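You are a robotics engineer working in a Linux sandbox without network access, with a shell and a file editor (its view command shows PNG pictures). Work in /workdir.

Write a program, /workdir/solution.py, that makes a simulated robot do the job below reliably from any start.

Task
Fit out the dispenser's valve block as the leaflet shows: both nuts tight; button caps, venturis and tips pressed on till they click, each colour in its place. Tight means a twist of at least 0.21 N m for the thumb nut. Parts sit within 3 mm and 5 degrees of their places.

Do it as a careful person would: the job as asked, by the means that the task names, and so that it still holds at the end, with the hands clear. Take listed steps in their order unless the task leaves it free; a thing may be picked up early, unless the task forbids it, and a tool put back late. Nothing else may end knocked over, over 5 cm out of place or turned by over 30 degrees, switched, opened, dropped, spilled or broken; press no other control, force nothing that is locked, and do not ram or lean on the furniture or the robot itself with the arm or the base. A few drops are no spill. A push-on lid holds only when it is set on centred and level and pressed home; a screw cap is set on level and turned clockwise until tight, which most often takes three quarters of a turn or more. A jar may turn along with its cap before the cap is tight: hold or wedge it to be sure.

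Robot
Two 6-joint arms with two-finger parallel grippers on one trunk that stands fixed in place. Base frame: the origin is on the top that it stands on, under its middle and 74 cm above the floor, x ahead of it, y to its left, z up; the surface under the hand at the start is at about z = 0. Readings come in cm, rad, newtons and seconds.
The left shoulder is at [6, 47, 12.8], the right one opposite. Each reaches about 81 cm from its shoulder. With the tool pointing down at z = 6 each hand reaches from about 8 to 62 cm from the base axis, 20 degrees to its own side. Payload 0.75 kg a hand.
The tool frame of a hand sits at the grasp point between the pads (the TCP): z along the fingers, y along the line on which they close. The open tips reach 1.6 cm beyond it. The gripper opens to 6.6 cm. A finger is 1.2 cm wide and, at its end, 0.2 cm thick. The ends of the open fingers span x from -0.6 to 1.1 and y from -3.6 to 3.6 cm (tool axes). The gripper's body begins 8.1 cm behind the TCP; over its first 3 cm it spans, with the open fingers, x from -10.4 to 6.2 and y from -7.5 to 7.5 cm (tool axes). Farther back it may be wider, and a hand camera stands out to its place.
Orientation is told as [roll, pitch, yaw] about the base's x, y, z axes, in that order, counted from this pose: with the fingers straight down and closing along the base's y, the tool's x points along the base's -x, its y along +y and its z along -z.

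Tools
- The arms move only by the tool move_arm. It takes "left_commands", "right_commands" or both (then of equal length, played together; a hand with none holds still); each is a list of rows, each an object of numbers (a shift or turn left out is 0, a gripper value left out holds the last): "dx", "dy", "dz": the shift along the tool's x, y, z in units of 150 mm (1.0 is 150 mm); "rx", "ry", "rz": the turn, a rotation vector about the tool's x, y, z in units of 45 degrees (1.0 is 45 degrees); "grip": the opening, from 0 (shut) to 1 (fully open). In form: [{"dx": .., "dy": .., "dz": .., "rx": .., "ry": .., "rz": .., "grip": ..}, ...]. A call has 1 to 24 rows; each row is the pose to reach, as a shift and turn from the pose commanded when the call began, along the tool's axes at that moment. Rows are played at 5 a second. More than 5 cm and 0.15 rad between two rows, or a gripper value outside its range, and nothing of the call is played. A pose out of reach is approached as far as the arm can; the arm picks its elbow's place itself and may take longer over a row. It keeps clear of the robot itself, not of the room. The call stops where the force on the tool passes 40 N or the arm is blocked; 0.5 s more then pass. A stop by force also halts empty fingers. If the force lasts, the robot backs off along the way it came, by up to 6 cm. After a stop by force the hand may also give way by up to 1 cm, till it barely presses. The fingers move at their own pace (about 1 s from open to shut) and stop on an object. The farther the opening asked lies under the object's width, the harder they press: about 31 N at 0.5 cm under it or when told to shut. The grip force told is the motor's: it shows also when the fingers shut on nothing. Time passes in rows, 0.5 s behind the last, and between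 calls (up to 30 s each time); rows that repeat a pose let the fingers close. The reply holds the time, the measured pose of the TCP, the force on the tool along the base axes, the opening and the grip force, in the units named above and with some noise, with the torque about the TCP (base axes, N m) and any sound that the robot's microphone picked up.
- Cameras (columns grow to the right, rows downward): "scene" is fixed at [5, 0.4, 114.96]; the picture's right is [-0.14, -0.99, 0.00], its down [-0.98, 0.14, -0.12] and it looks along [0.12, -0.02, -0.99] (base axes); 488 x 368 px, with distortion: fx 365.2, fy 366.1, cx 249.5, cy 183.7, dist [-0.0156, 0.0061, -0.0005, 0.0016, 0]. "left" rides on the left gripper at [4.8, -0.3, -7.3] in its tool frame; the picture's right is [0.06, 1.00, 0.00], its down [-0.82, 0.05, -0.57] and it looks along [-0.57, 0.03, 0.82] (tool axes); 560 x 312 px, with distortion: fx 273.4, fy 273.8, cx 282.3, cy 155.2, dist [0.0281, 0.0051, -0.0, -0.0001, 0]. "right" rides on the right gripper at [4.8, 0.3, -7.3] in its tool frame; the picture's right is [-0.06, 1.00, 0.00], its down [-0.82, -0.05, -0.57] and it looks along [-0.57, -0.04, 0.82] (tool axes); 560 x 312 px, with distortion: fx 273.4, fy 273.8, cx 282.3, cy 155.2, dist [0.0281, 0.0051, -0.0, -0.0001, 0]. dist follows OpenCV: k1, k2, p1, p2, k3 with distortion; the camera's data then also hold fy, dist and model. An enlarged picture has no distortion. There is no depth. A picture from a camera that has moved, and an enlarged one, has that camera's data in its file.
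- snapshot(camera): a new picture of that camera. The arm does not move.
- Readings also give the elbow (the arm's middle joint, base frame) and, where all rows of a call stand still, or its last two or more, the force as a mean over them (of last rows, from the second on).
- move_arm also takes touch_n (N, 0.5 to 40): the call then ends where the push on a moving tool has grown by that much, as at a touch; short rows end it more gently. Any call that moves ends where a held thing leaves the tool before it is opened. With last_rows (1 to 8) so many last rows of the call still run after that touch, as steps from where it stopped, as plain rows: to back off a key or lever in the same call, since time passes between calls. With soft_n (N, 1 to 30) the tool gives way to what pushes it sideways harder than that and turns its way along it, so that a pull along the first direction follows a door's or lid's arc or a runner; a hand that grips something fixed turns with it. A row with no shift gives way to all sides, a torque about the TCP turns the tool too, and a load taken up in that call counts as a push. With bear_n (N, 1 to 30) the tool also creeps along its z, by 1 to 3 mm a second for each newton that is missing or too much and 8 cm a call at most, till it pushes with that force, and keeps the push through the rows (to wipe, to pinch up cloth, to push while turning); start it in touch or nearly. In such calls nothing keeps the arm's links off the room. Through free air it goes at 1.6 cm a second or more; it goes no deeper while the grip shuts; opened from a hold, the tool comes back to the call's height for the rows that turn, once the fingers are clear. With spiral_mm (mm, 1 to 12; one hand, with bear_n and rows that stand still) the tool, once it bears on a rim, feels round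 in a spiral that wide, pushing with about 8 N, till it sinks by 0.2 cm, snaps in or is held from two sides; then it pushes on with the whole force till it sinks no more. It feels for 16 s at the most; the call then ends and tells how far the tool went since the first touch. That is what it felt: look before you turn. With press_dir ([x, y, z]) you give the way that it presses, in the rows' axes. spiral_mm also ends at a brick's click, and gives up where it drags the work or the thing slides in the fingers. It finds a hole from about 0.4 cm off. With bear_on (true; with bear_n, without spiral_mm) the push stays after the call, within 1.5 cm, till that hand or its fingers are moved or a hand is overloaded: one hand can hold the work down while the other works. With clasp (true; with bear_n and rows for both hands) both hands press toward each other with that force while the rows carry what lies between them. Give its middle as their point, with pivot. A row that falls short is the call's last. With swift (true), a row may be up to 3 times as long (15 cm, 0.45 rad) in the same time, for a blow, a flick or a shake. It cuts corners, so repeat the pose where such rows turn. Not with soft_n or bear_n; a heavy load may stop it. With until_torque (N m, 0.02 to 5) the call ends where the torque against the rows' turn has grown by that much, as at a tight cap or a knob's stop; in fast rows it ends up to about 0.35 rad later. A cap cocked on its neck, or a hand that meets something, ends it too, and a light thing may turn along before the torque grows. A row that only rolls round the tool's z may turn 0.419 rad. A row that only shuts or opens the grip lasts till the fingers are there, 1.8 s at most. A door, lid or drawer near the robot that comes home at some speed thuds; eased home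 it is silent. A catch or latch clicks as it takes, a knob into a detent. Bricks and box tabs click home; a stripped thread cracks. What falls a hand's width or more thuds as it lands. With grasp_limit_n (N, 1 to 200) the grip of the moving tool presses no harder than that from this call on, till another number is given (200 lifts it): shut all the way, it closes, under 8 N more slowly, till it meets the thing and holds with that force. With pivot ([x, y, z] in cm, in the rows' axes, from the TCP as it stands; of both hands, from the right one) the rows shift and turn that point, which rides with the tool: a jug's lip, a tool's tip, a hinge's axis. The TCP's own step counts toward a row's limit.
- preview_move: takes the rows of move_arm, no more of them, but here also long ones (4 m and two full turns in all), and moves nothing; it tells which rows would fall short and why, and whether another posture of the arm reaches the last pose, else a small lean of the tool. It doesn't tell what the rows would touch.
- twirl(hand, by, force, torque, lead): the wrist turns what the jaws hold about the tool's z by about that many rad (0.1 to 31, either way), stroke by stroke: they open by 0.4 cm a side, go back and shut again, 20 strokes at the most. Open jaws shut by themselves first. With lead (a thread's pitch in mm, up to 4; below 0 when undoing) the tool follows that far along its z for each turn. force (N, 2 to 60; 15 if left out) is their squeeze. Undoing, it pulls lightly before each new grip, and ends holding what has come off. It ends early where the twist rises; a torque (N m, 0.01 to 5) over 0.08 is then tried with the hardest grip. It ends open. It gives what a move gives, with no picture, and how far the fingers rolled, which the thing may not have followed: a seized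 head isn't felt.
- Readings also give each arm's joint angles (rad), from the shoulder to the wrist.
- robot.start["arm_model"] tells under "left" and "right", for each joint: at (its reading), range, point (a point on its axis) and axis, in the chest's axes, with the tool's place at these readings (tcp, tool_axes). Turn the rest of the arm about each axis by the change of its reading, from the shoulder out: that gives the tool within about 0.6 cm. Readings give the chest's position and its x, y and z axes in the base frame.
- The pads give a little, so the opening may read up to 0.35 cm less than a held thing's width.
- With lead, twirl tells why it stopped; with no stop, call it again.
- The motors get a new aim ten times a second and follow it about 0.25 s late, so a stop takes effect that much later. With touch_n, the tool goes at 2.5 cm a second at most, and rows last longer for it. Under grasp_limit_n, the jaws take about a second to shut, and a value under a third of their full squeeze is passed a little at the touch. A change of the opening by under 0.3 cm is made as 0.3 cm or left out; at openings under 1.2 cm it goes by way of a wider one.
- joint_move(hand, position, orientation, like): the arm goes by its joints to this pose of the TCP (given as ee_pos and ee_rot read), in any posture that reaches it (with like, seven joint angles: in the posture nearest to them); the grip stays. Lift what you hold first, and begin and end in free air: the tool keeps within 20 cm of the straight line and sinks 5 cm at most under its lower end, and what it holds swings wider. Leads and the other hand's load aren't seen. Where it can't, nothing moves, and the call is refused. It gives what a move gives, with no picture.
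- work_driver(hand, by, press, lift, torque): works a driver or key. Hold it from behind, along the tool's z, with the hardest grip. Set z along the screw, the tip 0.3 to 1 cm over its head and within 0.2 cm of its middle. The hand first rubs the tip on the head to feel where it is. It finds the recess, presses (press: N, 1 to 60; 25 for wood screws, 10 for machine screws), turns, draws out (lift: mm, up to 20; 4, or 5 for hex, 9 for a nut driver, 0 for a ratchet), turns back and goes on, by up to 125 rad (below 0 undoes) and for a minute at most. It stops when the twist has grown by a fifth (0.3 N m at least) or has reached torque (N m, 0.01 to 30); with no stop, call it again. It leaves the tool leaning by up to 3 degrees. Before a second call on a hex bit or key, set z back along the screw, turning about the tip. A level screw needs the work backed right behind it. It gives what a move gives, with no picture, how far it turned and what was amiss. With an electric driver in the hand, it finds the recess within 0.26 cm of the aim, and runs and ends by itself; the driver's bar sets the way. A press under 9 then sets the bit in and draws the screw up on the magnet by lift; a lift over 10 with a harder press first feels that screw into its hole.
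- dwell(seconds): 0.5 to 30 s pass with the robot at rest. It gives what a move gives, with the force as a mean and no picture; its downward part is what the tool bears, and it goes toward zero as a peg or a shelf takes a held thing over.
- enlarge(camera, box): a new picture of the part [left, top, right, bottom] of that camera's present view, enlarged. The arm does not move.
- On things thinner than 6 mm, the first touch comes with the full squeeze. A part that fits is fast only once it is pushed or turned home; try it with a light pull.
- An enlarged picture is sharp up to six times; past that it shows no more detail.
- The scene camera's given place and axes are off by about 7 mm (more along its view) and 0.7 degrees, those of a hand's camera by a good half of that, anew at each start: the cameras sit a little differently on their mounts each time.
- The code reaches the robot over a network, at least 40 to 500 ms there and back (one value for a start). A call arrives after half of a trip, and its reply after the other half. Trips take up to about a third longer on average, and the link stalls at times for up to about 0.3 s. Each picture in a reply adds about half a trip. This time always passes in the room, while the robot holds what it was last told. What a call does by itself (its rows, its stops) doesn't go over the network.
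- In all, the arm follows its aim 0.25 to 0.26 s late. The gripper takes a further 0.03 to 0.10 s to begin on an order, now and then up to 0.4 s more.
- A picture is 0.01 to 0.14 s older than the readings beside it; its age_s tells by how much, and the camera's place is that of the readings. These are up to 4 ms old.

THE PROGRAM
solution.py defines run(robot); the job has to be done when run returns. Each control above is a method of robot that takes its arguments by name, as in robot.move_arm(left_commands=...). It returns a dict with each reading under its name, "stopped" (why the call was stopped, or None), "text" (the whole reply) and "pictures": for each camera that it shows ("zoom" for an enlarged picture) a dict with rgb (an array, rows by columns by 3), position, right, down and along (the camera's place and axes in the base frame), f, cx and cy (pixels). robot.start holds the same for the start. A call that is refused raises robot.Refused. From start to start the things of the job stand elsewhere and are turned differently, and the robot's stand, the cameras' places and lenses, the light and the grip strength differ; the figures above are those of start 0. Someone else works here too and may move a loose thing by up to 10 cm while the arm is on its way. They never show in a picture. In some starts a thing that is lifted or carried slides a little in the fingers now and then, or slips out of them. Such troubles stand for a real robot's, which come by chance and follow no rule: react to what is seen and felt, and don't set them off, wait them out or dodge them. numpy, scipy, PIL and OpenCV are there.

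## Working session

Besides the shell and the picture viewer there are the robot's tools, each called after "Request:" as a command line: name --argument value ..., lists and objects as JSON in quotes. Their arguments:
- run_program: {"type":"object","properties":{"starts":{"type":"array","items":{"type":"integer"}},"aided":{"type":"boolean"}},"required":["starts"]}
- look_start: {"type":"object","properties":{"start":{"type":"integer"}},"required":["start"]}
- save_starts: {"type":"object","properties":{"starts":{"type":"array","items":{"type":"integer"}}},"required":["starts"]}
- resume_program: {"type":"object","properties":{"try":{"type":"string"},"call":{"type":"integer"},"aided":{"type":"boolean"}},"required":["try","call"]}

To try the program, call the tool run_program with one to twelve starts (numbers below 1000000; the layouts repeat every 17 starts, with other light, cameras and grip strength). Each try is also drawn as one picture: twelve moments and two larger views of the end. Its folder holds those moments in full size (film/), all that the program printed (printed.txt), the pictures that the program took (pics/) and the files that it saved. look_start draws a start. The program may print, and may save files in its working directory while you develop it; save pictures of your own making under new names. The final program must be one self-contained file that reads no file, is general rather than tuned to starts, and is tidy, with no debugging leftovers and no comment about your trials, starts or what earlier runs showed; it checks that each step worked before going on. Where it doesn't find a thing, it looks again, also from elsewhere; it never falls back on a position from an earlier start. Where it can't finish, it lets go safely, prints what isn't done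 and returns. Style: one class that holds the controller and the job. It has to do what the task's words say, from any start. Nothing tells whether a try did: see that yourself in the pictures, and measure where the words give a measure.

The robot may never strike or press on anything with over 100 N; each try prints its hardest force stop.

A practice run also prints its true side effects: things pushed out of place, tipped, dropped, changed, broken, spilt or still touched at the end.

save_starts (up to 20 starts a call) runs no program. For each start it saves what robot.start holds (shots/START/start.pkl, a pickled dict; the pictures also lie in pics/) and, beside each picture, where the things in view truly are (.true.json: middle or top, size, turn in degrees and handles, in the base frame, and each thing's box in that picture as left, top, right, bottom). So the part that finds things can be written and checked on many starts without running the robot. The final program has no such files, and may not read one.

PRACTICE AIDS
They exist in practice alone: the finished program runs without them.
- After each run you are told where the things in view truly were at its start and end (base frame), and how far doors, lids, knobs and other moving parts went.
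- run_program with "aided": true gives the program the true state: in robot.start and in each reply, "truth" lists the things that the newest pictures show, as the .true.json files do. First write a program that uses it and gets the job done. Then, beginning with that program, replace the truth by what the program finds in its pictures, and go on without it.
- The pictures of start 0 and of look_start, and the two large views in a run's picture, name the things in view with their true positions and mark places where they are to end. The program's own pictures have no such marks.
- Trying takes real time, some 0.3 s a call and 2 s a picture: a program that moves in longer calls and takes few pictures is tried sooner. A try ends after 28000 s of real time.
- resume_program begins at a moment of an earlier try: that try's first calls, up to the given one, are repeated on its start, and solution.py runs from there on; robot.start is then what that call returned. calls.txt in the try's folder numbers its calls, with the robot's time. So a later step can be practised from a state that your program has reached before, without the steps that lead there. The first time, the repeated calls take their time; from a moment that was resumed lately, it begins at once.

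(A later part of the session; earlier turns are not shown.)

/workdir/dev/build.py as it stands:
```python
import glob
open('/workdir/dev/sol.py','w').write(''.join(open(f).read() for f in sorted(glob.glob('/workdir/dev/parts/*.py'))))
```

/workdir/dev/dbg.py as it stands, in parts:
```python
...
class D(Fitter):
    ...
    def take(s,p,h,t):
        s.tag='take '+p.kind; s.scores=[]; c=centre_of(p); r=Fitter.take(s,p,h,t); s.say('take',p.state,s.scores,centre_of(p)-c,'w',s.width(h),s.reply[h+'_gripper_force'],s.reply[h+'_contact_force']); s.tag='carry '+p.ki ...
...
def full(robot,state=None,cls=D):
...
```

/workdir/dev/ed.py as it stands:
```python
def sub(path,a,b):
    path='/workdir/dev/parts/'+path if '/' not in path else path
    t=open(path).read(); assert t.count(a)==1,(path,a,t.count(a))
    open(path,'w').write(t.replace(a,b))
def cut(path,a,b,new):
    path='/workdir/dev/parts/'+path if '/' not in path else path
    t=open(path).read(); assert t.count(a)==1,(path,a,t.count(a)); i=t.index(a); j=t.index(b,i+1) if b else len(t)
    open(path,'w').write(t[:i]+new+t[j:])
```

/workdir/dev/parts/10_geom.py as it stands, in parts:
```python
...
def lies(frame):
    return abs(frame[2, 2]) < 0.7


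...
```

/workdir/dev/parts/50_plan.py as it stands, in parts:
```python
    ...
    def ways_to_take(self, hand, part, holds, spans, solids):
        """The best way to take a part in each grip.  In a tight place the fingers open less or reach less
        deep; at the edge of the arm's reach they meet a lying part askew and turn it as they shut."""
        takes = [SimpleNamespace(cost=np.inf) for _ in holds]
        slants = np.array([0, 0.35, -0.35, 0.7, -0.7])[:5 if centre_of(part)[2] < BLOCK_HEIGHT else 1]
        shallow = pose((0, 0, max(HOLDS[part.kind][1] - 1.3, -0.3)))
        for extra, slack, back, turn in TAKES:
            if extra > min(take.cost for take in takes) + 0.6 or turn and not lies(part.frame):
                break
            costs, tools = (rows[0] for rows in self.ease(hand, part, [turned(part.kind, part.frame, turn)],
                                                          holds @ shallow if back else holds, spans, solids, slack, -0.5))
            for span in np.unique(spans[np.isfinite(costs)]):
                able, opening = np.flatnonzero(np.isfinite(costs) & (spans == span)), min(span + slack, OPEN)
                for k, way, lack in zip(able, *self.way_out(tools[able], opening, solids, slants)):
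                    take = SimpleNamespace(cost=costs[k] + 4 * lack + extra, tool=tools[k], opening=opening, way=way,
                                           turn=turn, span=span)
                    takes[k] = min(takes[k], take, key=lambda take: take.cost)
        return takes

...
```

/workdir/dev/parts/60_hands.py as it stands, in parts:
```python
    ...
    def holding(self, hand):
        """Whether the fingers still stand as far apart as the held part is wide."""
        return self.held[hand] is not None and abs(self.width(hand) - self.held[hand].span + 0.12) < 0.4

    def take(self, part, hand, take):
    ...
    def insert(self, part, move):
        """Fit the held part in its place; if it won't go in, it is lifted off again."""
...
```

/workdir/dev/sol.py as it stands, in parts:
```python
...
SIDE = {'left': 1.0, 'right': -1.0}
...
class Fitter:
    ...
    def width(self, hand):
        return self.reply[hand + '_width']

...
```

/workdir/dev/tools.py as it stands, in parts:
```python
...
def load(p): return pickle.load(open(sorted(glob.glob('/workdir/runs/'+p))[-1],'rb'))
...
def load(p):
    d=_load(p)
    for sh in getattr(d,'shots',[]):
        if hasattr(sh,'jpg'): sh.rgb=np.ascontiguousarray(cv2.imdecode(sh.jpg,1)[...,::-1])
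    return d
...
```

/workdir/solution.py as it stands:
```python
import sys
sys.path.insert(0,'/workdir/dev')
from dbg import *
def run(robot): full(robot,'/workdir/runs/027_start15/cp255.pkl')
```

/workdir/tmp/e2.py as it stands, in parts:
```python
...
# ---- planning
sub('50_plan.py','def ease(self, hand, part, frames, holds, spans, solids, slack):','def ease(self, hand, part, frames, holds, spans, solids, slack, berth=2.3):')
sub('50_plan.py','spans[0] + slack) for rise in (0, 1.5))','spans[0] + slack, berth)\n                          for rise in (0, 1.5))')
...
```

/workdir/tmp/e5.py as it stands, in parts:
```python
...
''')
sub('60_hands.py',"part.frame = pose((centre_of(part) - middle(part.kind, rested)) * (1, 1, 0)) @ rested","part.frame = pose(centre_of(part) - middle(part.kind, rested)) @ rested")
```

```bash
cd /workdir && cat dev/parts/70_job.py dev/parts/90_tail.py dev/dbg.py dev/brief.py
```

```text
    # ---------------------------------------------------------------- the job

    def carry(self, part, move):
        """Bring the part that was just taken to its goal, planning anew when it slides or won't go in."""
        hand = move.hand
        for _ in range(8):
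            if not self.holding(hand) or move is None:
                break
            (self.put_down if move.place is None else self.insert)(part, move)
            if self.holding(hand):
                move = self.plan(part, move.place is not None and part.setbacks < 4)
        if self.holding(hand):
            self.set_aside(hand)
        elif self.held[hand]:
            part.state, self.held[hand] = 'gone', None
            self.survey(place=self.tool(hand)[:3, 3], radius=15)

    def set_aside(self, hand):
        """Lower whatever the hand holds onto a free place, just as it lies in the fingers."""
        part, tool = self.held[hand], self.tool(hand)
        for place in self.free_places(self.obstacles(), tool[:3, 3]):
            points = apply(tool, np.vstack([self.carried(hand), hand_points(self.width(hand))[0]]))
            down = pose(np.r_[(place - tool[:3, 3])[:2], -points[:, 2].min()]) @ tool
            if np.isfinite(self.strain(hand, down)) and self.travel(hand, lifted(down, 2)):
                self.glide(hand, down, 0.15)
                break
        self.let_go(hand, part.span + SLACKS[0], 'loose')

    def move_on(self, part, seating=True):
        """Look at a part closely or, if that is done, move it once; False if there is no way to."""
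        if not part.examined:
            self.examine(part)
            return True
        move = self.plan(part, seating)
        if move:
            self.take(part, move.hand, move.take)
            self.carry(part, move)
        return move is not None

    def shift_away(self, part):
        """Move a part that is in the way, or will be hard to get at, to a free place."""
        place = centre_of(part)
        for _ in range(6):
            if part.state != 'loose' or norm(centre_of(part) - place) > 3 or not self.move_on(part, False):
                break
        return part.state != 'loose' or norm(centre_of(part) - place) > 3

    def make_room(self, part):
        """Move away a loose neighbour that keeps the fingers from a part."""
        others = [other for other in self.those('loose') if other is not part and other.kind != 'plate'
                  and gaps(centre_of(other), bodies([part]), 9.0) < 8 and self.open_places(other.kind, other.colour)]
        return any(self.shift_away(other) for other in sorted(
            others, key=lambda other: norm(centre_of(other) - centre_of(part))))

    def clear_ahead(self, kind):
        """Move away the parts of later steps that the parts of this step would shut in."""
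        fitted = bodies(new_part(kind, None, self.seat(kind, place)) for place in self.open_places(kind))
        for part in self.those('loose'):
            if (part.kind != kind and part.state == 'loose' and self.open_places(part.kind, part.colour)
                    and gaps(centre_of(part), fitted, 15.0) < 14):
                fixed = self.scenery() + [crate(frame, BOARD_BODY) for frame in self.boards]
                if self.within_reach(part, fixed) and not self.within_reach(part, fixed + fitted):
                    self.shift_away(part)

    def fit_out(self, kind):
        """Do one step of the leaflet; False if it couldn't be finished."""
        searches, stuck = [(32, 0.1), (24, 0.4), (19, 0.15)], []
        self.clear_ahead(kind)
        for _ in range(16 * len(COLOURS[kind]) + 12):
            if not self.open_places(kind):
                return True
            parts = [part for part in self.those('loose', kind) if self.open_places(kind, part.colour)
                     and not any(part is other for other in stuck)]
            if parts:
                part = max(parts, key=lambda part: part.merit + part.examined)
                stuck += [] if self.move_on(part) else [part]
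            elif any(self.make_room(part) for part in stuck if part.state == 'loose'):
                stuck = []
            elif searches:
                self.survey(*searches.pop(0))
                stuck = []
            else:
                break
        return not self.open_places(kind)

    def work(self):
        """Find the block, learn the arms, find the parts, and fit them in the leaflet's order."""
        if self.locate_block() and self.learn('right') and self.learn('left'):
            self.survey()
            all(self.fit_out(kind) for kind in COLOURS)
        for hand in SIDE:
            self.make_way(OTHER[hand])
        left = [f'{len(self.open_places(kind))} x {kind}' for kind in COLOURS if self.open_places(kind)]
        print('Not fitted: ' + ', '.join(left) if left else 'The valve block is fitted out.')

def run(robot):
    Fitter(robot).work()
import sys,pickle,time,copy,traceback
sys.path.insert(0,'/workdir/dev')
from sol import *
np.set_printoptions(linewidth=200,suppress=True,precision=2)
def slim(sh):
    d=SimpleNamespace(**{k:v for k,v in vars(sh).items() if k in ('hand','f','width','centre','reading','truth','time','tag','tool','camera','call')})
    d.jpg=cv2.imencode('.jpg',sh.rgb[...,::-1],[cv2.IMWRITE_JPEG_QUALITY,97,cv2.IMWRITE_JPEG_SAMPLING_FACTOR,cv2.IMWRITE_JPEG_SAMPLING_FACTOR_444])[1]; return d
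def tell(p): return f"{p.kind}/{p.colour}{centre_of(p).round(1)}{'L%.0f'%np.degrees(np.arctan2(p.frame[1,2],p.frame[0,2])) if lies(p.frame) else '^v'[int(p.frame[2,2]<0)]}:{p.merit:.2f}"
def tilt(T): return round(float(np.degrees(np.arccos(np.clip(-T[2,2],-1,1)))))
class D(Fitter):
    def __init__(s,robot,state=None):
        s.log=[]; s.shots=[]; s.tag=''; s.t0=time.time(); s.calls=0; s.out=open('log.txt','w'); s.last=None
        if state is None: Fitter.__init__(s,robot)
        else:
            Fitter.__init__(s,SimpleNamespace(start=pickle.load(open('/workdir/shots/0/start.pkl','rb'))))
            s.__dict__.update(pickle.load(open(state,'rb')) if isinstance(state,str) else state); s.robot=robot; s.reply={**s.reply,**robot.start}
    def say(s,*a): print(f"[{s.calls} {s.reply['time']:.0f}]",*a,file=s.out,flush=True)
    def call(s,name,**k):
        r=Fitter.call(s,name,**k)
        if 'refused' in (r['stopped'] or ''): s.say('REFUSED',name,r['stopped']); return r
        s.calls+=1
        if name not in('enlarge','preview_move'):
            s.log.append(dict(call=s.calls,name=name,tag=s.tag,args={a:b for a,b in k.items() if 'commands' not in a},reply={a:b for a,b in r.items() if a not in('pictures','truth','arm_model')}))
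            L=[l for l in r['text'].splitlines() if not l.startswith(('left_','right_','chest','time')) and 'joints allow' not in l and 'stops so far' not in l]
            if r.get('stopped') or L: s.say('TEXT',name,r.get('stopped'),' / '.join(L)[:400])
        return r
    def state(s): return {k:v for k,v in vars(s).items() if k not in('robot','log','shots','t0','out')}
    def checkpoint(s,name=None):
        d=s.state(); d['reply']={k:v for k,v in d['reply'].items() if k!='pictures'}
        pickle.dump(d,open(f'cp{s.calls}.pkl','wb')); name and s.say('checkpoint',name,'real',round(time.time()-s.t0))
    def play(s,hand,c,*a,**k):
        q0=s.joints(hand)-s.offset[hand]
        ok=Fitter.play(s,hand,c,*a,**k); s.log[-1].update(hand=hand,commands=np.array(c),q0=q0,q=s.joints(hand)-s.offset[hand])
        return ok
    def shoot(s,hand,*a,**k):
        sh=Fitter.shoot(s,hand,*a,**k); sh.truth=s.reply.get('truth'); sh.time=s.reply['time']; sh.tag=s.tag; sh.call=s.calls
        s.shots.append(slim(sh)); return sh
    def dump(s,name='D.pkl'):
        pickle.dump(SimpleNamespace(**{k:v for k,v in vars(s).items() if k not in('robot','out')}),open(name,'wb'))
    def fit(s,*a,**k):
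        s.last=Fitter.fit(s,*a,**k); s.scores=getattr(s,'scores',[])[-40:]+[round(float(s.last.score),2)]; return s.last
    def survey(s,*a,**k):
        s.tag='survey'; s.say('SURVEY',a,k); r=Fitter.survey(s,*a,**k); s.say('surveyed',len(s.boards),s.leaflet is not None,len(s.those('loose'))); return r
    def fit_out(s,kind):
        s.say('STEP',kind); s.checkpoint(kind); r=Fitter.fit_out(s,kind); s.say('STEP END',kind,r); return r
    def move_on(s,p,*a):
        if not p.examined: s.checkpoint()
        return Fitter.move_on(s,p,*a)
    def shift_away(s,p): s.say('SHIFT',tell(p)); return Fitter.shift_away(s,p)
    def set_aside(s,h): s.say('SET ASIDE'); return Fitter.set_aside(s,h)
    def enter(s,p,h,T): r=Fitter.enter(s,p,h,T); s.say('enter',r,round(s.height(h,T),2)); return r
    def stir(s,h,T):
        a=s.height(h,T); r=Fitter.stir(s,h,T); s.say(f' STIR {a:.2f}->',((s.tool(h)-T)@s.held[h].in_hand)[:3,3],s.reply[h+'_contact_force']); return r
    def roll(s,h,a,n,*b,**k):
        r=Fitter.roll(s,h,a,n,*b,**k); a>0 and s.say(f' roll {a:.1f}',r,s.tool(h)[:3,3],s.reply[h+'_contact_force'],s.reply[h+'_moment'][2],s.width(h)); return r
    def on_seat(s,*a): r=Fitter.on_seat(s,*a); s.say(' on seat',round(r.score,2),r.count,round(r.rise,2)); return r
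    def learn(s,h):
        s.tag='cal'; r=Fitter.learn(s,h); s.say('learn',h,r,len(s.sightings),s.offset[h]*57.3,twist(s.block)); return r
    def revise(s,shots):
        old=s.those('loose'); Fitter.revise(s,shots); new=s.those('loose')
        s.say('revise','-',[tell(p) for p in old if p.state!='loose'],'+',[tell(p) for p in new if not any(p is q for q in old)])
    def identify(s,shots,p,*a):
        s.scores=[]; c=centre_of(p); r=Fitter.identify(s,shots,p,*a); s.say(' identify',r,tell(p),centre_of(p)-c,sorted(s.scores)[::-1][:1]+sorted(set(np.round(s.scores,1).tolist()))[::-1][1:3]); return r
    def examine(s,p):
        s.tag='examine '+p.kind; s.say('EXAMINE',tell(p)); return Fitter.examine(s,p)
    def plan(s,p,*a,**k):
        t=time.process_time(); m=Fitter.plan(s,p,*a,**k)
        s.say('PLAN',tell(p),*([m.hand,round(m.cost,1),*([tilt(m.take.tool),'open',round(m.take.opening,1),'way',tilt(-pose(m.take.way)[:,[0,1,3]]),'turn',m.take.turn] if hasattr(m.take,'tool') else []),'put',tilt(m.put),m.goal[:3,3],m.goal[:3,2],m.place] if m else ['NONE']),f'{time.process_time()-t:.1f}s'); return m
    def take(s,p,h,t):
        s.tag='take '+p.kind; s.scores=[]; c=centre_of(p); r=Fitter.take(s,p,h,t); s.say('take',p.state,s.scores,centre_of(p)-c,'w',s.width(h),s.reply[h+'_gripper_force'],s.reply[h+'_contact_force']); s.tag='carry '+p.kind; return r
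    def travel(s,h,T,*a,**k):
        r=Fitter.travel(s,h,T,*a,**k); r or s.say('NOTE travel failed',h,T[:3,3],s.tool(h)[:3,3]); return r
    def route(s,h,*a):
        r=Fitter.route(s,h,*a); (r is None or len(r)>4) and s.say('NOTE route',r and len(r)); return r
    def put_down(s,p,m):
        r=Fitter.put_down(s,p,m); s.say('put',p.state,p.examined,s.scores[-1:],centre_of(p)-middle(p.kind,m.goal)); return r
    def look_in_hand(s,h):
        p=s.held[h]; old=p.in_hand; s.scores=[]; r=Fitter.look_in_hand(s,h)
        s.say(' in hand',s.scores,middle(p.kind,p.in_hand)-middle(p.kind,old),twist(p.in_hand@inverse(old))[3:]*57,'w',s.width(h)); return r
    def block_here(s,sh):
        b=Fitter.block_here(s,sh); d=b@inverse(s.block); s.say(' block',s.scores[-1],s.last.count,(d@sh.tool-sh.tool)[:3,3],twist(d)[3:]*57); return b
    def nudge(s,h,T,P,w):
        n=s.calls; m=s.miss(h,T,P); Fitter.nudge(s,h,T,P,w); s.calls>n and s.say(f' nudge {m:.2f}->{s.miss(h,T,P):.2f} in',s.calls-n)
    def push(s,h,T,F):
        r=Fitter.push(s,h,T,F); s.say(f' push {F}',((s.tool(h)-T)@s.held[h].in_hand)[:3,3] if s.held[h] else None,s.reply[h+'_contact_force'],s.width(h)); return r
    def let_go(s,h,*a):
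        f=s.reply[h+'_contact_force']; p=s.held[h]; Fitter.let_go(s,h,*a); s.say(' let go',f,p.frame[:3,3],p.frame[:3,2]*57)
    def truth(s,name): return [(t['centre'],t['yaw'],t['tilt'],*[(k,v) for k,v in t.items() if k not in('name','centre','yaw','tilt','size','box','foot_top_z')]) for t in s.reply.get('truth',[]) if name in t['name']]
def full(robot,state=None,cls=D):
    s=cls(robot,state)
    try:
        if state is None: s.work()
        else:
            s.locate_block=s.learn=lambda *a:True; real=s.survey
            def skip(): del s.survey,s.locate_block,s.learn
            s.survey=skip; s.work()
    except Exception: s.say(traceback.format_exc()); print('CRASH')
    finally: s.say('END real',round(time.time()-s.t0),sorted(s.done)); s.dump()
"""python dev/brief.py RUN... : anomalies of a run's log"""
import sys,re,glob
for pat in sys.argv[1:]:
  for d in sorted(glob.glob('/workdir/runs/'+pat)):
    L=open(d+'/log.txt').read().splitlines(); print('==',d.split('/')[-1]); n=dict(take=0,put=0,exam=0); last=''
    for l in L:
        m=re.match(r'\[(\d+) (\d+)\] +(.*)',l)
        if not m: print(l[:200]); continue
        t=m[3]; show=False
        n['take']+=t.startswith('take'); n['put']+=t.startswith('put '); n['exam']+=t.startswith('EXAMINE')
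        if t.startswith(('EXAMINE','PLAN')): last=t.split()[1].split('[')[0]
        if t.startswith('TEXT'): show='snap' not in t and 'None stops so far' not in t and not ('twirl None' in t or 'rose to the torque' in t)
        elif t.startswith(('SURVEY (','STIR','SHIFT','SET ASIDE','REFUSED','Traceback','enter False','take loose','put held','put gone','NOTE')): show=True
        elif t.startswith('identify False'): show=True
        elif t.startswith('PLAN'): show='NONE' in t
        elif t.startswith('STEP END'): show='False' in t
        elif t.startswith('surveyed'): show=n['take']==0
        elif t.startswith('learn'): show='False' in t
        elif t.startswith('END'): show=True; t=t[:14]+f" done {t.count('(')} {n}"
        elif t.startswith('revise'): show=n['exam']>0 and '- [] ' not in t
        elif t.startswith('in hand'):
            v=re.findall(r'\[([^\]]*)\]',t); show=max(map(float,v[0].split(',')))<0.7 or max(abs(float(x)) for x in v[1].split())>0.3 or max(abs(float(x)) for x in v[2].split())>6
        elif t.startswith('on seat'): show=float(t.split()[2])<0.6
        elif t.startswith('let go'): show=max(abs(float(x)) for x in re.findall(r'\[([^\]]*)\]',t)[0].split(','))>24
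        if show: print(m[1],last if not t.startswith(('PLAN','identify','revise','SHIFT','END','SURVEY','surveyed')) else '',re.sub(r'\s+',' ',t)[:170])
```

```bash
cd /workdir && python - <<'E'
import sys; sys.path.insert(0,'dev')
from ed import *
sub('60_hands.py','''        """Whether the fingers still stand as far apart as the held part is wide."""
        return self.held[hand] is not None and abs(self.width(hand) - self.held[hand].span + 0.12) < 0.4
''','''        """Whether the fingers still press, and stand as far apart as the held part is wide."""
        return (self.held[hand] is not None and self.reply[hand + '_gripper_force'] > 3
                and abs(self.width(hand) - self.held[hand].span + 0.12) < 0.4)
''')
sub('50_plan.py','''            if extra > min(take.cost for take in takes) + 0.6 or turn and not lies(part.frame):
''','''            if extra > min(take.cost for take in takes) + 0.6 or turn and (part.kind == 'nut' or not lies(part.frame)):
''')
E
python dev/build.py && python - <<'E'
import pickle,sys,glob
sys.path.insert(0,'/workdir/dev')
from dbg import *
# gripper force while holding / after stops
for run in ['027_start8','031_start15','026_start7']:
    d=pickle.load(open(f'runs/{run}/D.pkl','rb'))
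    out=[]
    for l in d.log:
        r=l['reply']
        if l['tag'].startswith('carry'):
            for h in SIDE:
                if r[h+'_width']<3.0 and (r[h+'_gripper_force']<15): out.append((l['call'],h,r[h+'_width'],r[h+'_gripper_force'],r['stopped']))
    print(run,len(out)); print(out[:40])
E
```

```text
027_start8 101
[(154, 'left', 2.96, 0.0, None), (155, 'left', 2.96, 0.0, None), (179, 'left', 2.98, 0.0, None), (180, 'left', 2.98, 0.0, None), (540, 'right', 2.96, 0.1, None), (541, 'right', 2.96, 0.1, None), (555, 'right', 2.96, 0.1, None), (558, 'right', 2.96, 0.1, None), (559, 'right', 2.96, 0.0, None), (560, 'right', 2.96, 0.0, None), (561, 'right', 2.96, 0.0, None), (570, 'right', 2.96, 0.0, None), (573, 'right', 2.96, 0.1, None), (574, 'right', 2.96, 0.0, None), (575, 'right', 2.96, 0.0, None), (576, 'right', 2.96, 0.0, None), (600, 'right', 2.96, 0.0, None), (601, 'right', 2.96, 0.1, None), (614, 'right', 2.96, 0.0, None), (617, 'right', 2.96, 0.1, None), (618, 'right', 2.96, 0.0, None), (619, 'right', 2.96, 0.1, None), (620, 'right', 2.96, 0.1, None), (633, 'right', 2.96, 0.1, None), (636, 'right', 2.96, 0.1, None), (637, 'right', 2.96, 0.0, None), (638, 'right', 2.96, 0.0, None), (639, 'right', 2.96, 0.1, None), (651, 'right', 2.96, 0.0, None), (652, 'right', 2.96, 0.0, None), (655, 'right', 2.96, 0.0, None), (656, 'right', 2.96, 0.1, None), (657, 'right', 2.96, 0.2, None), (658, 'right', 2.96, 0.2, None), (659, 'right', 2.96, 0.1, None), (662, 'right', 2.96, 0.1, None), (663, 'right', 2.96, 0.1, None), (664, 'right', 2.96, 0.1, None), (665, 'right', 2.96, 0.0, None), (666, 'right', 2.96, 0.0, None)]
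031_start15 124
[(660, 'left', 2.94, 0.0, None), (661, 'left', 2.94, 0.2, None), (706, 'right', 2.95, 0.0, None), (707, 'right', 2.95, 0.1, None), (721, 'right', 2.95, 0.1, None), (724, 'right', 2.95, 0.1, None), (725, 'right', 2.95, 0.1, None), (726, 'right', 2.95, 0.0, None), (727, 'right', 2.95, 0.1, None), (736, 'right', 2.95, 0.0, None), (737, 'right', 2.95, 0.0, None), (740, 'right', 2.95, 0.1, None), (741, 'right', 2.95, 0.1, None), (742, 'right', 2.95, 0.0, None), (743, 'right', 2.95, 0.0, None), (753, 'right', 2.95, 0.1, 'stopped in row 1 (left hand): the held thing left the tool; the commanded pose is now the measured one'), (819, 'left', 2.94, 0.1, None), (820, 'left', 2.94, 0.0, None), (887, 'left', 2.95, 0.1, None), (888, 'left', 2.95, 0.1, None), (902, 'left', 2.95, 0.1, None), (905, 'left', 2.95, 0.0, None), (906, 'left', 2.95, 0.1, None), (907, 'left', 2.95, 0.1, None), (907, 'right', 2.77, 0.1, None), (908, 'left', 2.95, 0.1, None), (908, 'right', 2.77, 0.1, None), (918, 'left', 2.95, 0.1, None), (919, 'left', 2.95, 0.0, None), (922, 'left', 2.95, 0.0, None), (923, 'left', 2.95, 0.0, None), (924, 'left', 2.95, 0.2, None), (924, 'right', 2.76, 0.0, None), (925, 'left', 2.95, 0.1, None), (925, 'right', 2.76, 0.1, None), (934, 'left', 2.95, 0.0, None), (937, 'left', 2.95, 0.1, None), (938, 'left', 2.95, 0.0, None), (941, 'left', 2.95, 0.0, None), (942, 'left', 2.95, 0.0, None)]
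026_start7 94
[(171, 'left', 2.95, 0.1, None), (172, 'left', 2.95, 0.0, None), (523, 'left', 2.95, 0.0, None), (524, 'left', 2.95, 0.1, None), (569, 'left', 2.95, 0.0, None), (570, 'left', 2.95, 0.0, None), (654, 'left', 2.95, 0.0, None), (655, 'left', 2.95, 0.1, None), (722, 'left', 2.95, 0.0, None), (723, 'left', 2.95, 0.0, None), (742, 'left', 2.95, 0.1, None), (743, 'left', 2.95, 0.1, None), (746, 'left', 2.95, 0.0, None), (747, 'left', 2.95, 0.1, None), (748, 'left', 2.95, 0.0, None), (748, 'right', 2.79, 0.1, None), (749, 'left', 2.95, 0.1, None), (749, 'right', 2.79, 0.0, None), (762, 'right', 2.79, 0.0, None), (765, 'right', 2.79, 0.1, None), (766, 'right', 2.79, 0.1, None), (767, 'right', 2.79, 0.2, None), (770, 'right', 2.79, 0.0, None), (771, 'right', 2.79, 0.0, None), (772, 'right', 2.79, 0.1, None), (773, 'right', 2.79, 0.1, None), (774, 'left', 2.17, 0.1, None), (774, 'right', 2.79, 0.1, None), (775, 'left', 2.17, 0.0, None), (775, 'right', 2.79, 0.0, None), (792, 'left', 2.17, 0.1, None), (793, 'left', 2.17, 0.1, None), (796, 'left', 2.17, 0.1, None), (797, 'left', 2.17, 0.1, None), (798, 'left', 2.17, 0.0, None), (798, 'right', 2.77, 0.1, None), (799, 'left', 2.17, 0.0, None), (799, 'right', 2.77, 0.1, None), (813, 'left', 2.17, 0.0, None), (814, 'left', 2.17, 0.0, None)]
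```

```bash
cd /workdir && python - <<'E'
import pickle,sys,glob
sys.path.insert(0,'/workdir/dev')
from dbg import *
for run in ['027_start8','031_start15','026_start7']:
    d=pickle.load(open(f'runs/{run}/D.pkl','rb'))
    F=np.array([l['reply'][h+'_gripper_force'] for l in d.log for h in SIDE])
    print(run,np.histogram(F,[-1,0.5,1,3,6,10,15,20,25,30,40])[0])
E
cp dev/sol.py solution.py
```

```text
027_start8 [881   0   0   0   0   0   0 271   0   0]
031_start15 [943   0   0   0   0   0   1   8 336   0]
026_start7 [963   2   3   0   0   0   0 314   0   0]
```

Request:
run_program --starts '[1]'

```text
start 1: the program ran to its end; ended at 1497 s after 942 calls; force stops 0; side effects: none; picture: runs/032_start1/film.png
truly, at the start (base frame, cm): inlet strainer middle [35.1, 23.9, 1.4], turned -174.0 degrees; inlet strainer middle [49.8, 41.0, 1.4], turned -21.0 degrees; inlet strainer middle [22.8, 34.9, 1.4], turned 24.0 degrees; inlet strainer middle [45.1, 45.8, 1.4], turned 54.0 degrees; retaining plate middle [43.3, 3.9, 1.8], turned -85.0 degrees; venturi middle [24.7, 27.6, 1.2], turned -47.0 degrees; metering tip middle [22.2, -33.9, 0.8], turned -151.0 degrees; button cap middle [47.4, -38.3, 0.9], turned -60.0 degrees; venturi middle [21.2, 48.5, 1.2], turned 100.0 degrees; metering tip middle [52.3, -25.2, 0.8], turned 11.0 degrees; button cap middle [43.6, -26.9, 2.7], turned -105.0 degrees; venturi middle [49.5, 50.8, 1.2], turned 84.0 degrees; metering tip middle [35.4, -46.5, 0.8], turned -96.0 degrees; button cap middle [28.1, -41.5, 0.9], turned -107.0 degrees; venturi middle [48.4, 28.9, 1.2], turned -41.0 degrees; metering tip middle [32.2, -45.3, 0.7], turned 13.0 degrees
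truly, at the end (base frame, cm): inlet strainer middle [33.5, 0.2, 5.5], turned -159.0 degrees; inlet strainer middle [33.5, 13.5, 5.5], turned 23.0 degrees; inlet strainer middle [33.5, -6.4, 5.5], turned 10.0 degrees; retaining plate middle [32.1, 3.5, 7.3], turned -90.0 degrees; venturi middle [27.2, 6.8, 6.9], turned 60.0 degrees; metering tip middle [23.9, 13.4, 5.6], turned -30.0 degrees; button cap middle [30.8, 13.4, 8.8], turned 179.0 degrees; venturi middle [27.2, -6.4, 6.9], turned 38.0 degrees; metering tip middle [23.9, 6.8, 5.6], turned -97.0 degrees; button cap middle [30.8, 6.8, 8.8], turned -150.0 degrees; venturi middle [27.2, 0.2, 6.9], turned 135.0 degrees; metering tip middle [23.9, 0.2, 5.6], turned -16.0 degrees; button cap middle [30.8, 0.2, 8.8], turned -92.0 degrees; venturi middle [27.2, 13.4, 6.9], turned 117.0 degrees; metering tip middle [23.9, -6.4, 5.7], turned -35.0 degrees; button cap middle [30.8, -6.4, 8.8], turned -171.0 degrees
The valve block is fitted out.
```

View /workdir/runs/032_start1/film.png

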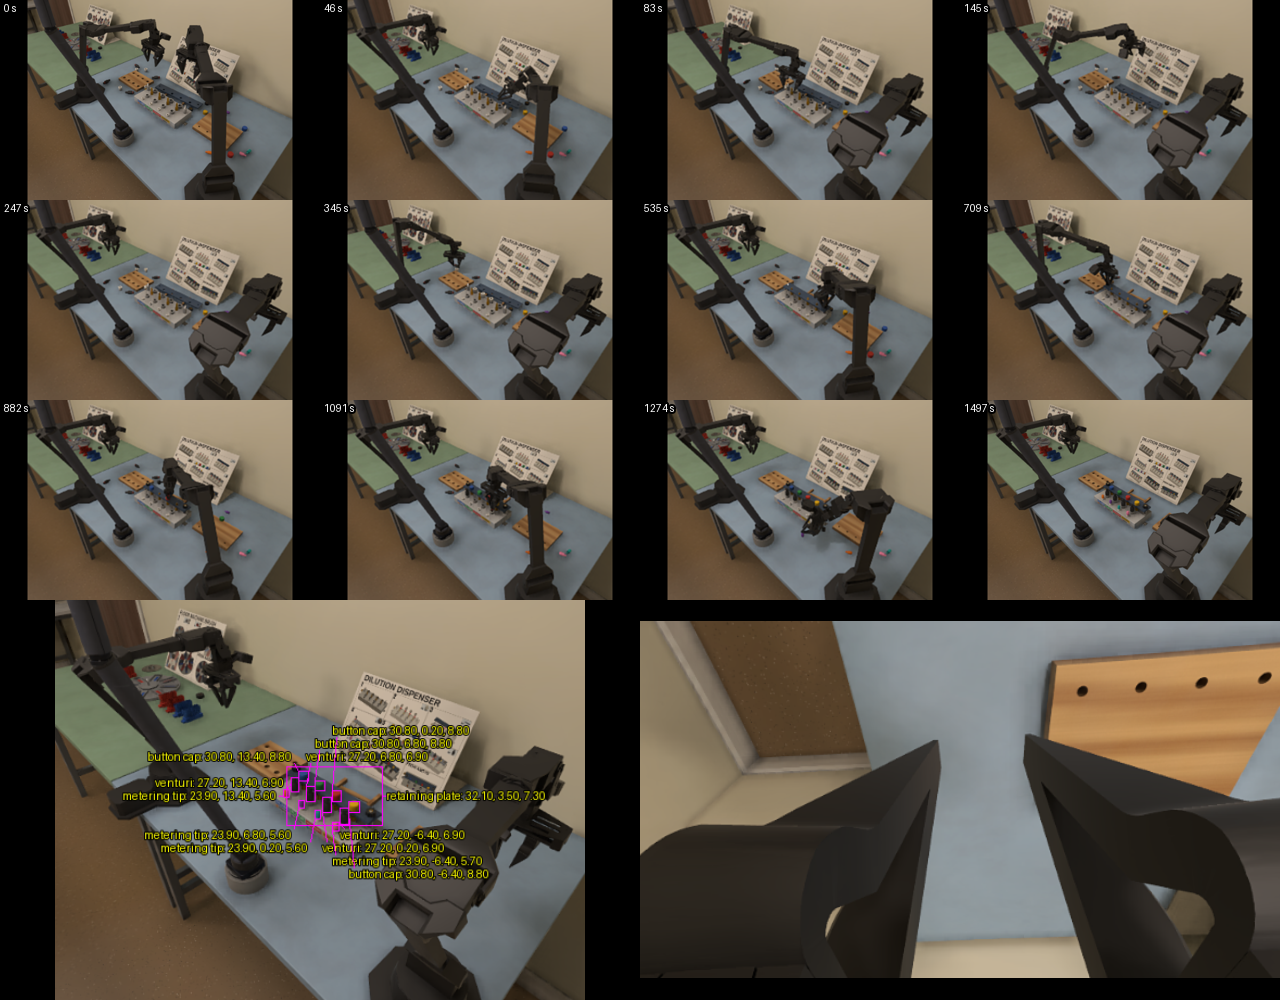

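```bash
cd /workdir && ls runs/032_start1 && cp dev/sol.py dev/sol_v2.py
ls runs/032_start1/* | head -20; grep -c . runs/032_start1/calls.txt; tail -3 runs/032_start1/calls.txt | cut -c1-300
```

```text
calls.txt
film
film.png
pics
printed.txt
solution.py
runs/032_start1/calls.txt
runs/032_start1/film.png
runs/032_start1/printed.txt
runs/032_start1/solution.py

runs/032_start1/film:
00_0s.png
01_46s.png
02_83s.png
03_145s.png
04_247s.png
05_345s.png
06_535s.png
07_709s.png
08_882s.png
09_1091s.png
10_1274s.png
11_1497s.png

runs/032_start1/pics:
942
940 1492.9 s enlarge
941 1493.0 s enlarge
942 1496.5 s move_arm
```

```bash
cd /workdir && cat > dev/wrap.py <<'E'
import sys
sys.path.insert(0,'/workdir/dev')
from dbg import *
def run(robot): full(robot)
E
cp dev/wrap.py solution.py
```

```text
(no output)
```

Request:
run_program --starts '[2,3,4,5,6]' --aided true

```text
start 2: the program ran to its end; ended at 1738 s after 969 calls; force stops 0; side effects: none; picture: runs/033_start2/film.png
truly, at the start (base frame, cm): inlet strainer middle [20.0, 24.1, 1.4], turned 80.0 degrees; inlet strainer middle [16.8, 32.8, 1.4], turned -110.0 degrees; inlet strainer middle [25.8, 43.6, 1.4], turned 122.0 degrees; inlet strainer middle [38.0, 17.8, 1.4], turned 5.0 degrees; retaining plate middle [44.5, 3.5, 1.8], turned -90.0 degrees; venturi middle [50.7, 19.5, 1.2], turned -149.0 degrees; metering tip middle [49.2, -32.8, 0.7], turned 30.0 degrees; button cap middle [36.9, -15.9, 0.9], turned -108.0 degrees; venturi middle [27.4, 35.7, 1.2], turned 170.0 degrees; metering tip middle [25.0, -36.1, 0.7], turned -72.0 degrees; button cap middle [36.6, -46.5, 0.9], turned 38.0 degrees; venturi middle [49.9, 28.7, 1.2], turned -135.0 degrees; metering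 tip middle [53.3, -23.7, 0.7], turned -22.0 degrees; button cap middle [49.0, -22.4, 0.9], turned -132.0 degrees; venturi middle [59.9, 31.7, 1.2], turned 43.0 degrees; metering tip middle [49.6, -9.7, 0.7], turned -15.0 degrees
truly, at the end (base frame, cm): inlet strainer middle [33.5, 0.2, 5.5], turned 8.0 degrees; retaining plate middle [32.1, 3.5, 7.3], turned -90.0 degrees; venturi middle [27.2, 6.8, 6.9], turned 119.0 degrees; metering tip middle [23.9, 13.4, 5.6], turned -86.0 degrees; button cap middle [30.8, 13.4, 8.8], turned -94.0 degrees; venturi middle [27.2, -6.4, 6.9], turned -161.0 degrees; metering tip middle [23.9, 6.8, 5.6], turned -54.0 degrees; button cap middle [30.8, 6.8, 8.8], turned 97.0 degrees; venturi middle [27.2, 13.4, 6.9], turned 147.0 degrees; metering tip middle [23.9, 0.2, 5.6], turned -25.0 degrees; button cap middle [30.8, 0.2, 8.8], turned -129.0 degrees; venturi middle [27.2, 0.2, 6.9], turned 26.0 degrees; metering tip middle [23.9, -6.4, 5.6], turned -56.0 degrees; button cap middle [30.8, -6.4, 8.8], turned -114.0 degrees; thumb nut middle [32.1, -11.1, 8.4], turned -85.0 degrees; thumb nut middle [32.1, 18.1, 8.4], turned -86.0 degrees
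The valve block is fitted out.

start 3: the program ran to its end; ended at 2011 s after 1269 calls; force stops 0; side effects: none; picture: runs/033_start3/film.png
truly, at the start (base frame, cm): inlet strainer middle [28.3, 46.0, 1.4], turned -28.0 degrees; inlet strainer middle [45.2, 32.4, 1.4], turned -33.0 degrees; inlet strainer middle [33.6, 13.2, 1.4], turned -168.0 degrees; retaining plate middle [44.5, -6.5, 1.8], turned -90.0 degrees; venturi middle [45.5, 45.2, 1.2], turned -110.0 degrees; metering tip middle [48.2, -41.0, 0.8], turned -159.0 degrees; button cap middle [26.4, -44.2, 0.9], turned -78.0 degrees; venturi middle [55.1, 22.4, 1.2], turned 40.0 degrees; metering tip middle [37.7, -7.6, 0.7], turned -140.0 degrees; button cap middle [40.8, -54.6, 0.9], turned -90.0 degrees; venturi middle [16.1, 28.1, 1.2], turned 120.0 degrees; metering tip middle [35.9, -53.0, 0.8], turned -78.0 degrees; button cap middle [29.5, -54.0, 0.9], turned -39.0 degrees; venturi middle [15.0, 36.2, 1.2], turned -156.0 degrees; metering tip middle [24.5, -27.9, 0.7], turned -71.0 degrees; button cap middle [48.2, -49.1, 0.9], turned -178.0 degrees
truly, at the end (base frame, cm): inlet strainer middle [33.5, -9.8, 5.5], turned -80.0 degrees; retaining plate middle [32.1, -6.5, 7.3], turned -90.0 degrees; venturi middle [27.2, -16.4, 6.9], turned 119.0 degrees; metering tip middle [23.9, 3.4, 5.6], turned -30.0 degrees; button cap middle [30.8, 3.4, 8.8], turned -108.0 degrees; venturi middle [27.2, -3.2, 6.9], turned 101.0 degrees; metering tip middle [23.9, -3.2, 5.6], turned 97.0 degrees; button cap middle [30.8, -3.2, 8.8], turned -44.0 degrees; venturi middle [27.2, -9.8, 6.9], turned 44.0 degrees; metering tip middle [23.9, -9.8, 5.6], turned -12.0 degrees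; button cap middle [30.8, -9.8, 8.8], turned 68.0 degrees; venturi middle [27.2, 3.4, 6.9], turned 121.0 degrees; metering tip middle [23.9, -16.4, 5.7], turned -161.0 degrees; button cap middle [30.8, -16.4, 8.8], turned -164.0 degrees; thumb nut middle [32.1, 8.1, 8.4], turned 5.0 degrees; thumb nut middle [32.1, -21.1, 8.4], turned -54.0 degrees
The valve block is fitted out.

start 4: the program ran to its end; ended at 1691 s after 1007 calls; force stops 0; side effects: none; picture: runs/033_start4/film.png
truly, at the start (base frame, cm): inlet strainer middle [46.6, 30.6, 1.4], turned 136.0 degrees; inlet strainer middle [22.8, 20.6, 1.4], turned 104.0 degrees; inlet strainer middle [48.3, 16.9, 1.4], turned 81.0 degrees; inlet strainer middle [22.9, 28.4, 1.4], turned 3.0 degrees; retaining plate middle [45.4, -11.2, 1.8], turned -91.0 degrees; venturi middle [35.4, 42.4, 1.2], turned -39.0 degrees; metering tip middle [38.4, -23.6, 0.8], turned 104.0 degrees; button cap middle [49.6, -22.7, 0.9], turned 13.0 degrees; venturi middle [18.0, 14.8, 1.2], turned 78.0 degrees; metering tip middle [21.5, -36.3, 0.8], turned 158.0 degrees; button cap middle [27.7, -52.7, 0.9], turned -170.0 degrees; metering tip middle [46.7, -34.0, 0.8], turned 80.0 degrees; button cap middle [29.8, -35.1, 2.7], turned 0.0 degrees; venturi middle [27.0, 24.2, 1.2], turned 85.0 degrees; metering tip middle [36.5, -54.1, 0.7], turned -7.0 degrees; button cap middle [46.7, -51.6, 0.9], turned 128.0 degrees
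truly, at the end (base frame, cm): inlet strainer middle [33.5, 3.4, 5.5], turned 123.0 degrees; retaining plate middle [32.1, -6.5, 7.3], turned -90.0 degrees; venturi middle [27.2, 3.4, 6.9], turned 141.0 degrees; metering tip middle [23.9, 3.4, 5.6], turned -16.0 degrees; button cap middle [30.8, 3.4, 8.8], turned 88.0 degrees; venturi middle [27.2, -3.2, 6.9], turned -90.0 degrees; metering tip middle [23.9, -3.2, 5.6], turned 33.0 degrees; button cap middle [30.8, -3.2, 8.8], turned -135.0 degrees; venturi middle [27.2, -16.4, 6.9], turned 12.0 degrees; metering tip middle [23.9, -9.8, 5.6], turned -59.0 degrees; button cap middle [30.8, -9.8, 8.8], turned 60.0 degrees; venturi middle [27.2, -9.8, 6.9], turned -148.0 degrees; metering tip middle [23.9, -16.4, 5.6], turned -49.0 degrees; button cap middle [30.8, -16.4, 8.8], turned -173.0 degrees; thumb nut middle [32.1, 8.1, 8.4], turned -176.0 degrees; thumb nut middle [32.1, -21.1, 8.4], turned -99.0 degrees
The valve block is fitted out.

start 5: the program ran to its end; ended at 1826 s after 1142 calls; force stops 0; side effects: none; picture: runs/033_start5/film.png
truly, at the start (base frame, cm): inlet strainer middle [45.8, 50.3, 1.4], turned 110.0 degrees; inlet strainer middle [50.3, 17.5, 1.4], turned 7.0 degrees; inlet strainer middle [20.0, 28.8, 1.4], turned -25.0 degrees; inlet strainer middle [55.7, 29.7, 1.4], turned -95.0 degrees; retaining plate middle [44.5, 3.5, 1.8], turned -90.0 degrees; venturi middle [23.7, 49.6, 1.2], turned 135.0 degrees; metering tip middle [39.8, -44.7, 0.7], turned -70.0 degrees; button cap middle [49.3, -23.7, 0.9], turned 99.0 degrees; venturi middle [45.8, 26.8, 1.2], turned -176.0 degrees; metering tip middle [25.6, -35.8, 0.8], turned -121.0 degrees;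 button cap middle [25.4, -20.5, 0.9], turned -142.0 degrees; venturi middle [41.2, 22.5, 1.2], turned 76.0 degrees; metering tip middle [45.9, -35.9, 0.8], turned 169.0 degrees; button cap middle [39.8, -14.1, 0.9], turned -148.0 degrees; venturi middle [51.3, 35.9, 1.2], turned 73.0 degrees; metering tip middle [46.3, -39.6, 0.7], turned -1.0 degrees
truly, at the end (base frame, cm): inlet strainer middle [33.5, 13.4, 5.5], turned 141.0 degrees; inlet strainer middle [33.5, 0.2, 5.5], turned -22.0 degrees; inlet strainer middle [33.5, 6.8, 5.5], turned -19.0 degrees; retaining plate middle [32.1, 3.5, 7.3], turned -90.0 degrees; venturi middle [27.2, 13.4, 6.9], turned 45.0 degrees; metering tip middle [23.9, 13.4, 5.6], turned -103.0 degrees; button cap middle [30.8, 13.4, 8.8], turned 114.0 degrees; venturi middle [27.2, -6.4, 6.9], turned -164.0 degrees; metering tip middle [23.9, 6.8, 5.6], turned -48.0 degrees; button cap middle [30.8, 6.8, 8.8], turned 113.0 degrees; venturi middle [27.2, 6.8, 6.9], turned -16.0 degrees; metering tip middle [23.9, 0.2, 5.6], turned -167.0 degrees; button cap middle [30.8, 0.2, 8.8], turned -163.0 degrees; venturi middle [27.2, 0.2, 6.9], turned 44.0 degrees; metering tip middle [23.9, -6.4, 5.6], turned -22.0 degrees; button cap middle [30.8, -6.4, 8.8], turned 24.0 degrees
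The valve block is fitted out.

start 6: the program ran to its end; ended at 1669 s after 1046 calls; force stops 0; side effects: none; picture: runs/033_start6/film.png
truly, at the start (base frame, cm): inlet strainer middle [16.5, 38.4, 1.4], turned -18.0 degrees; inlet strainer middle [41.9, 28.4, 1.4], turned 167.0 degrees; inlet strainer middle [34.7, 12.3, 1.4], turned -51.0 degrees; inlet strainer middle [35.4, 18.4, 1.4], turned 154.0 degrees; retaining plate middle [42.1, -1.9, 1.8], turned -95.0 degrees; venturi middle [29.5, 19.5, 1.2], turned -9.0 degrees; metering tip middle [20.6, -42.1, 0.7], turned -44.0 degrees; button cap middle [28.5, -48.2, 0.9], turned 44.0 degrees; venturi middle [40.3, 22.9, 1.2], turned 163.0 degrees; metering tip middle [32.3, 7.4, 0.8], turned -165.0 degrees; button cap middle [42.7, -42.7, 0.9], turned 25.0 degrees; venturi middle [9.2, 28.6, 1.2], turned -171.0 degrees; metering tip middle [43.0, -26.7, 0.8], turned -75.0 degrees; button cap middle [19.5, -26.9, 0.9], turned 16.0 degrees; venturi middle [48.8, 25.0, 1.2], turned 55.0 degrees; metering tip middle [32.6, -17.1, 0.8], turned -47.0 degrees
truly, at the end (base frame, cm): inlet strainer middle [28.5, -11.4, 5.5], turned 109.0 degrees; inlet strainer middle [28.5, 8.4, 5.5], turned -21.0 degrees; inlet strainer middle [28.5, 1.8, 5.5], turned -145.0 degrees; retaining plate middle [27.1, -1.5, 7.3], turned -90.0 degrees; venturi middle [22.2, -4.8, 6.9], turned 119.0 degrees; metering tip middle [18.9, 8.4, 5.6], turned 50.0 degrees; button cap middle [25.8, 8.4, 8.8], turned 12.0 degrees; venturi middle [22.2, 1.8, 6.9], turned 58.0 degrees; metering tip middle [18.9, 1.8, 5.7], turned 108.0 degrees; button cap middle [25.8, 1.8, 8.8], turned -20.0 degrees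; venturi middle [22.2, 8.4, 6.9], turned 3.0 degrees; metering tip middle [18.9, -4.8, 5.6], turned 53.0 degrees; button cap middle [25.8, -4.8, 8.8], turned 46.0 degrees; venturi middle [22.2, -11.4, 6.9], turned 17.0 degrees; metering tip middle [18.9, -11.4, 5.6], turned 18.0 degrees; button cap middle [25.8, -11.4, 8.8], turned 60.0 degrees
The valve block is fitted out.
```

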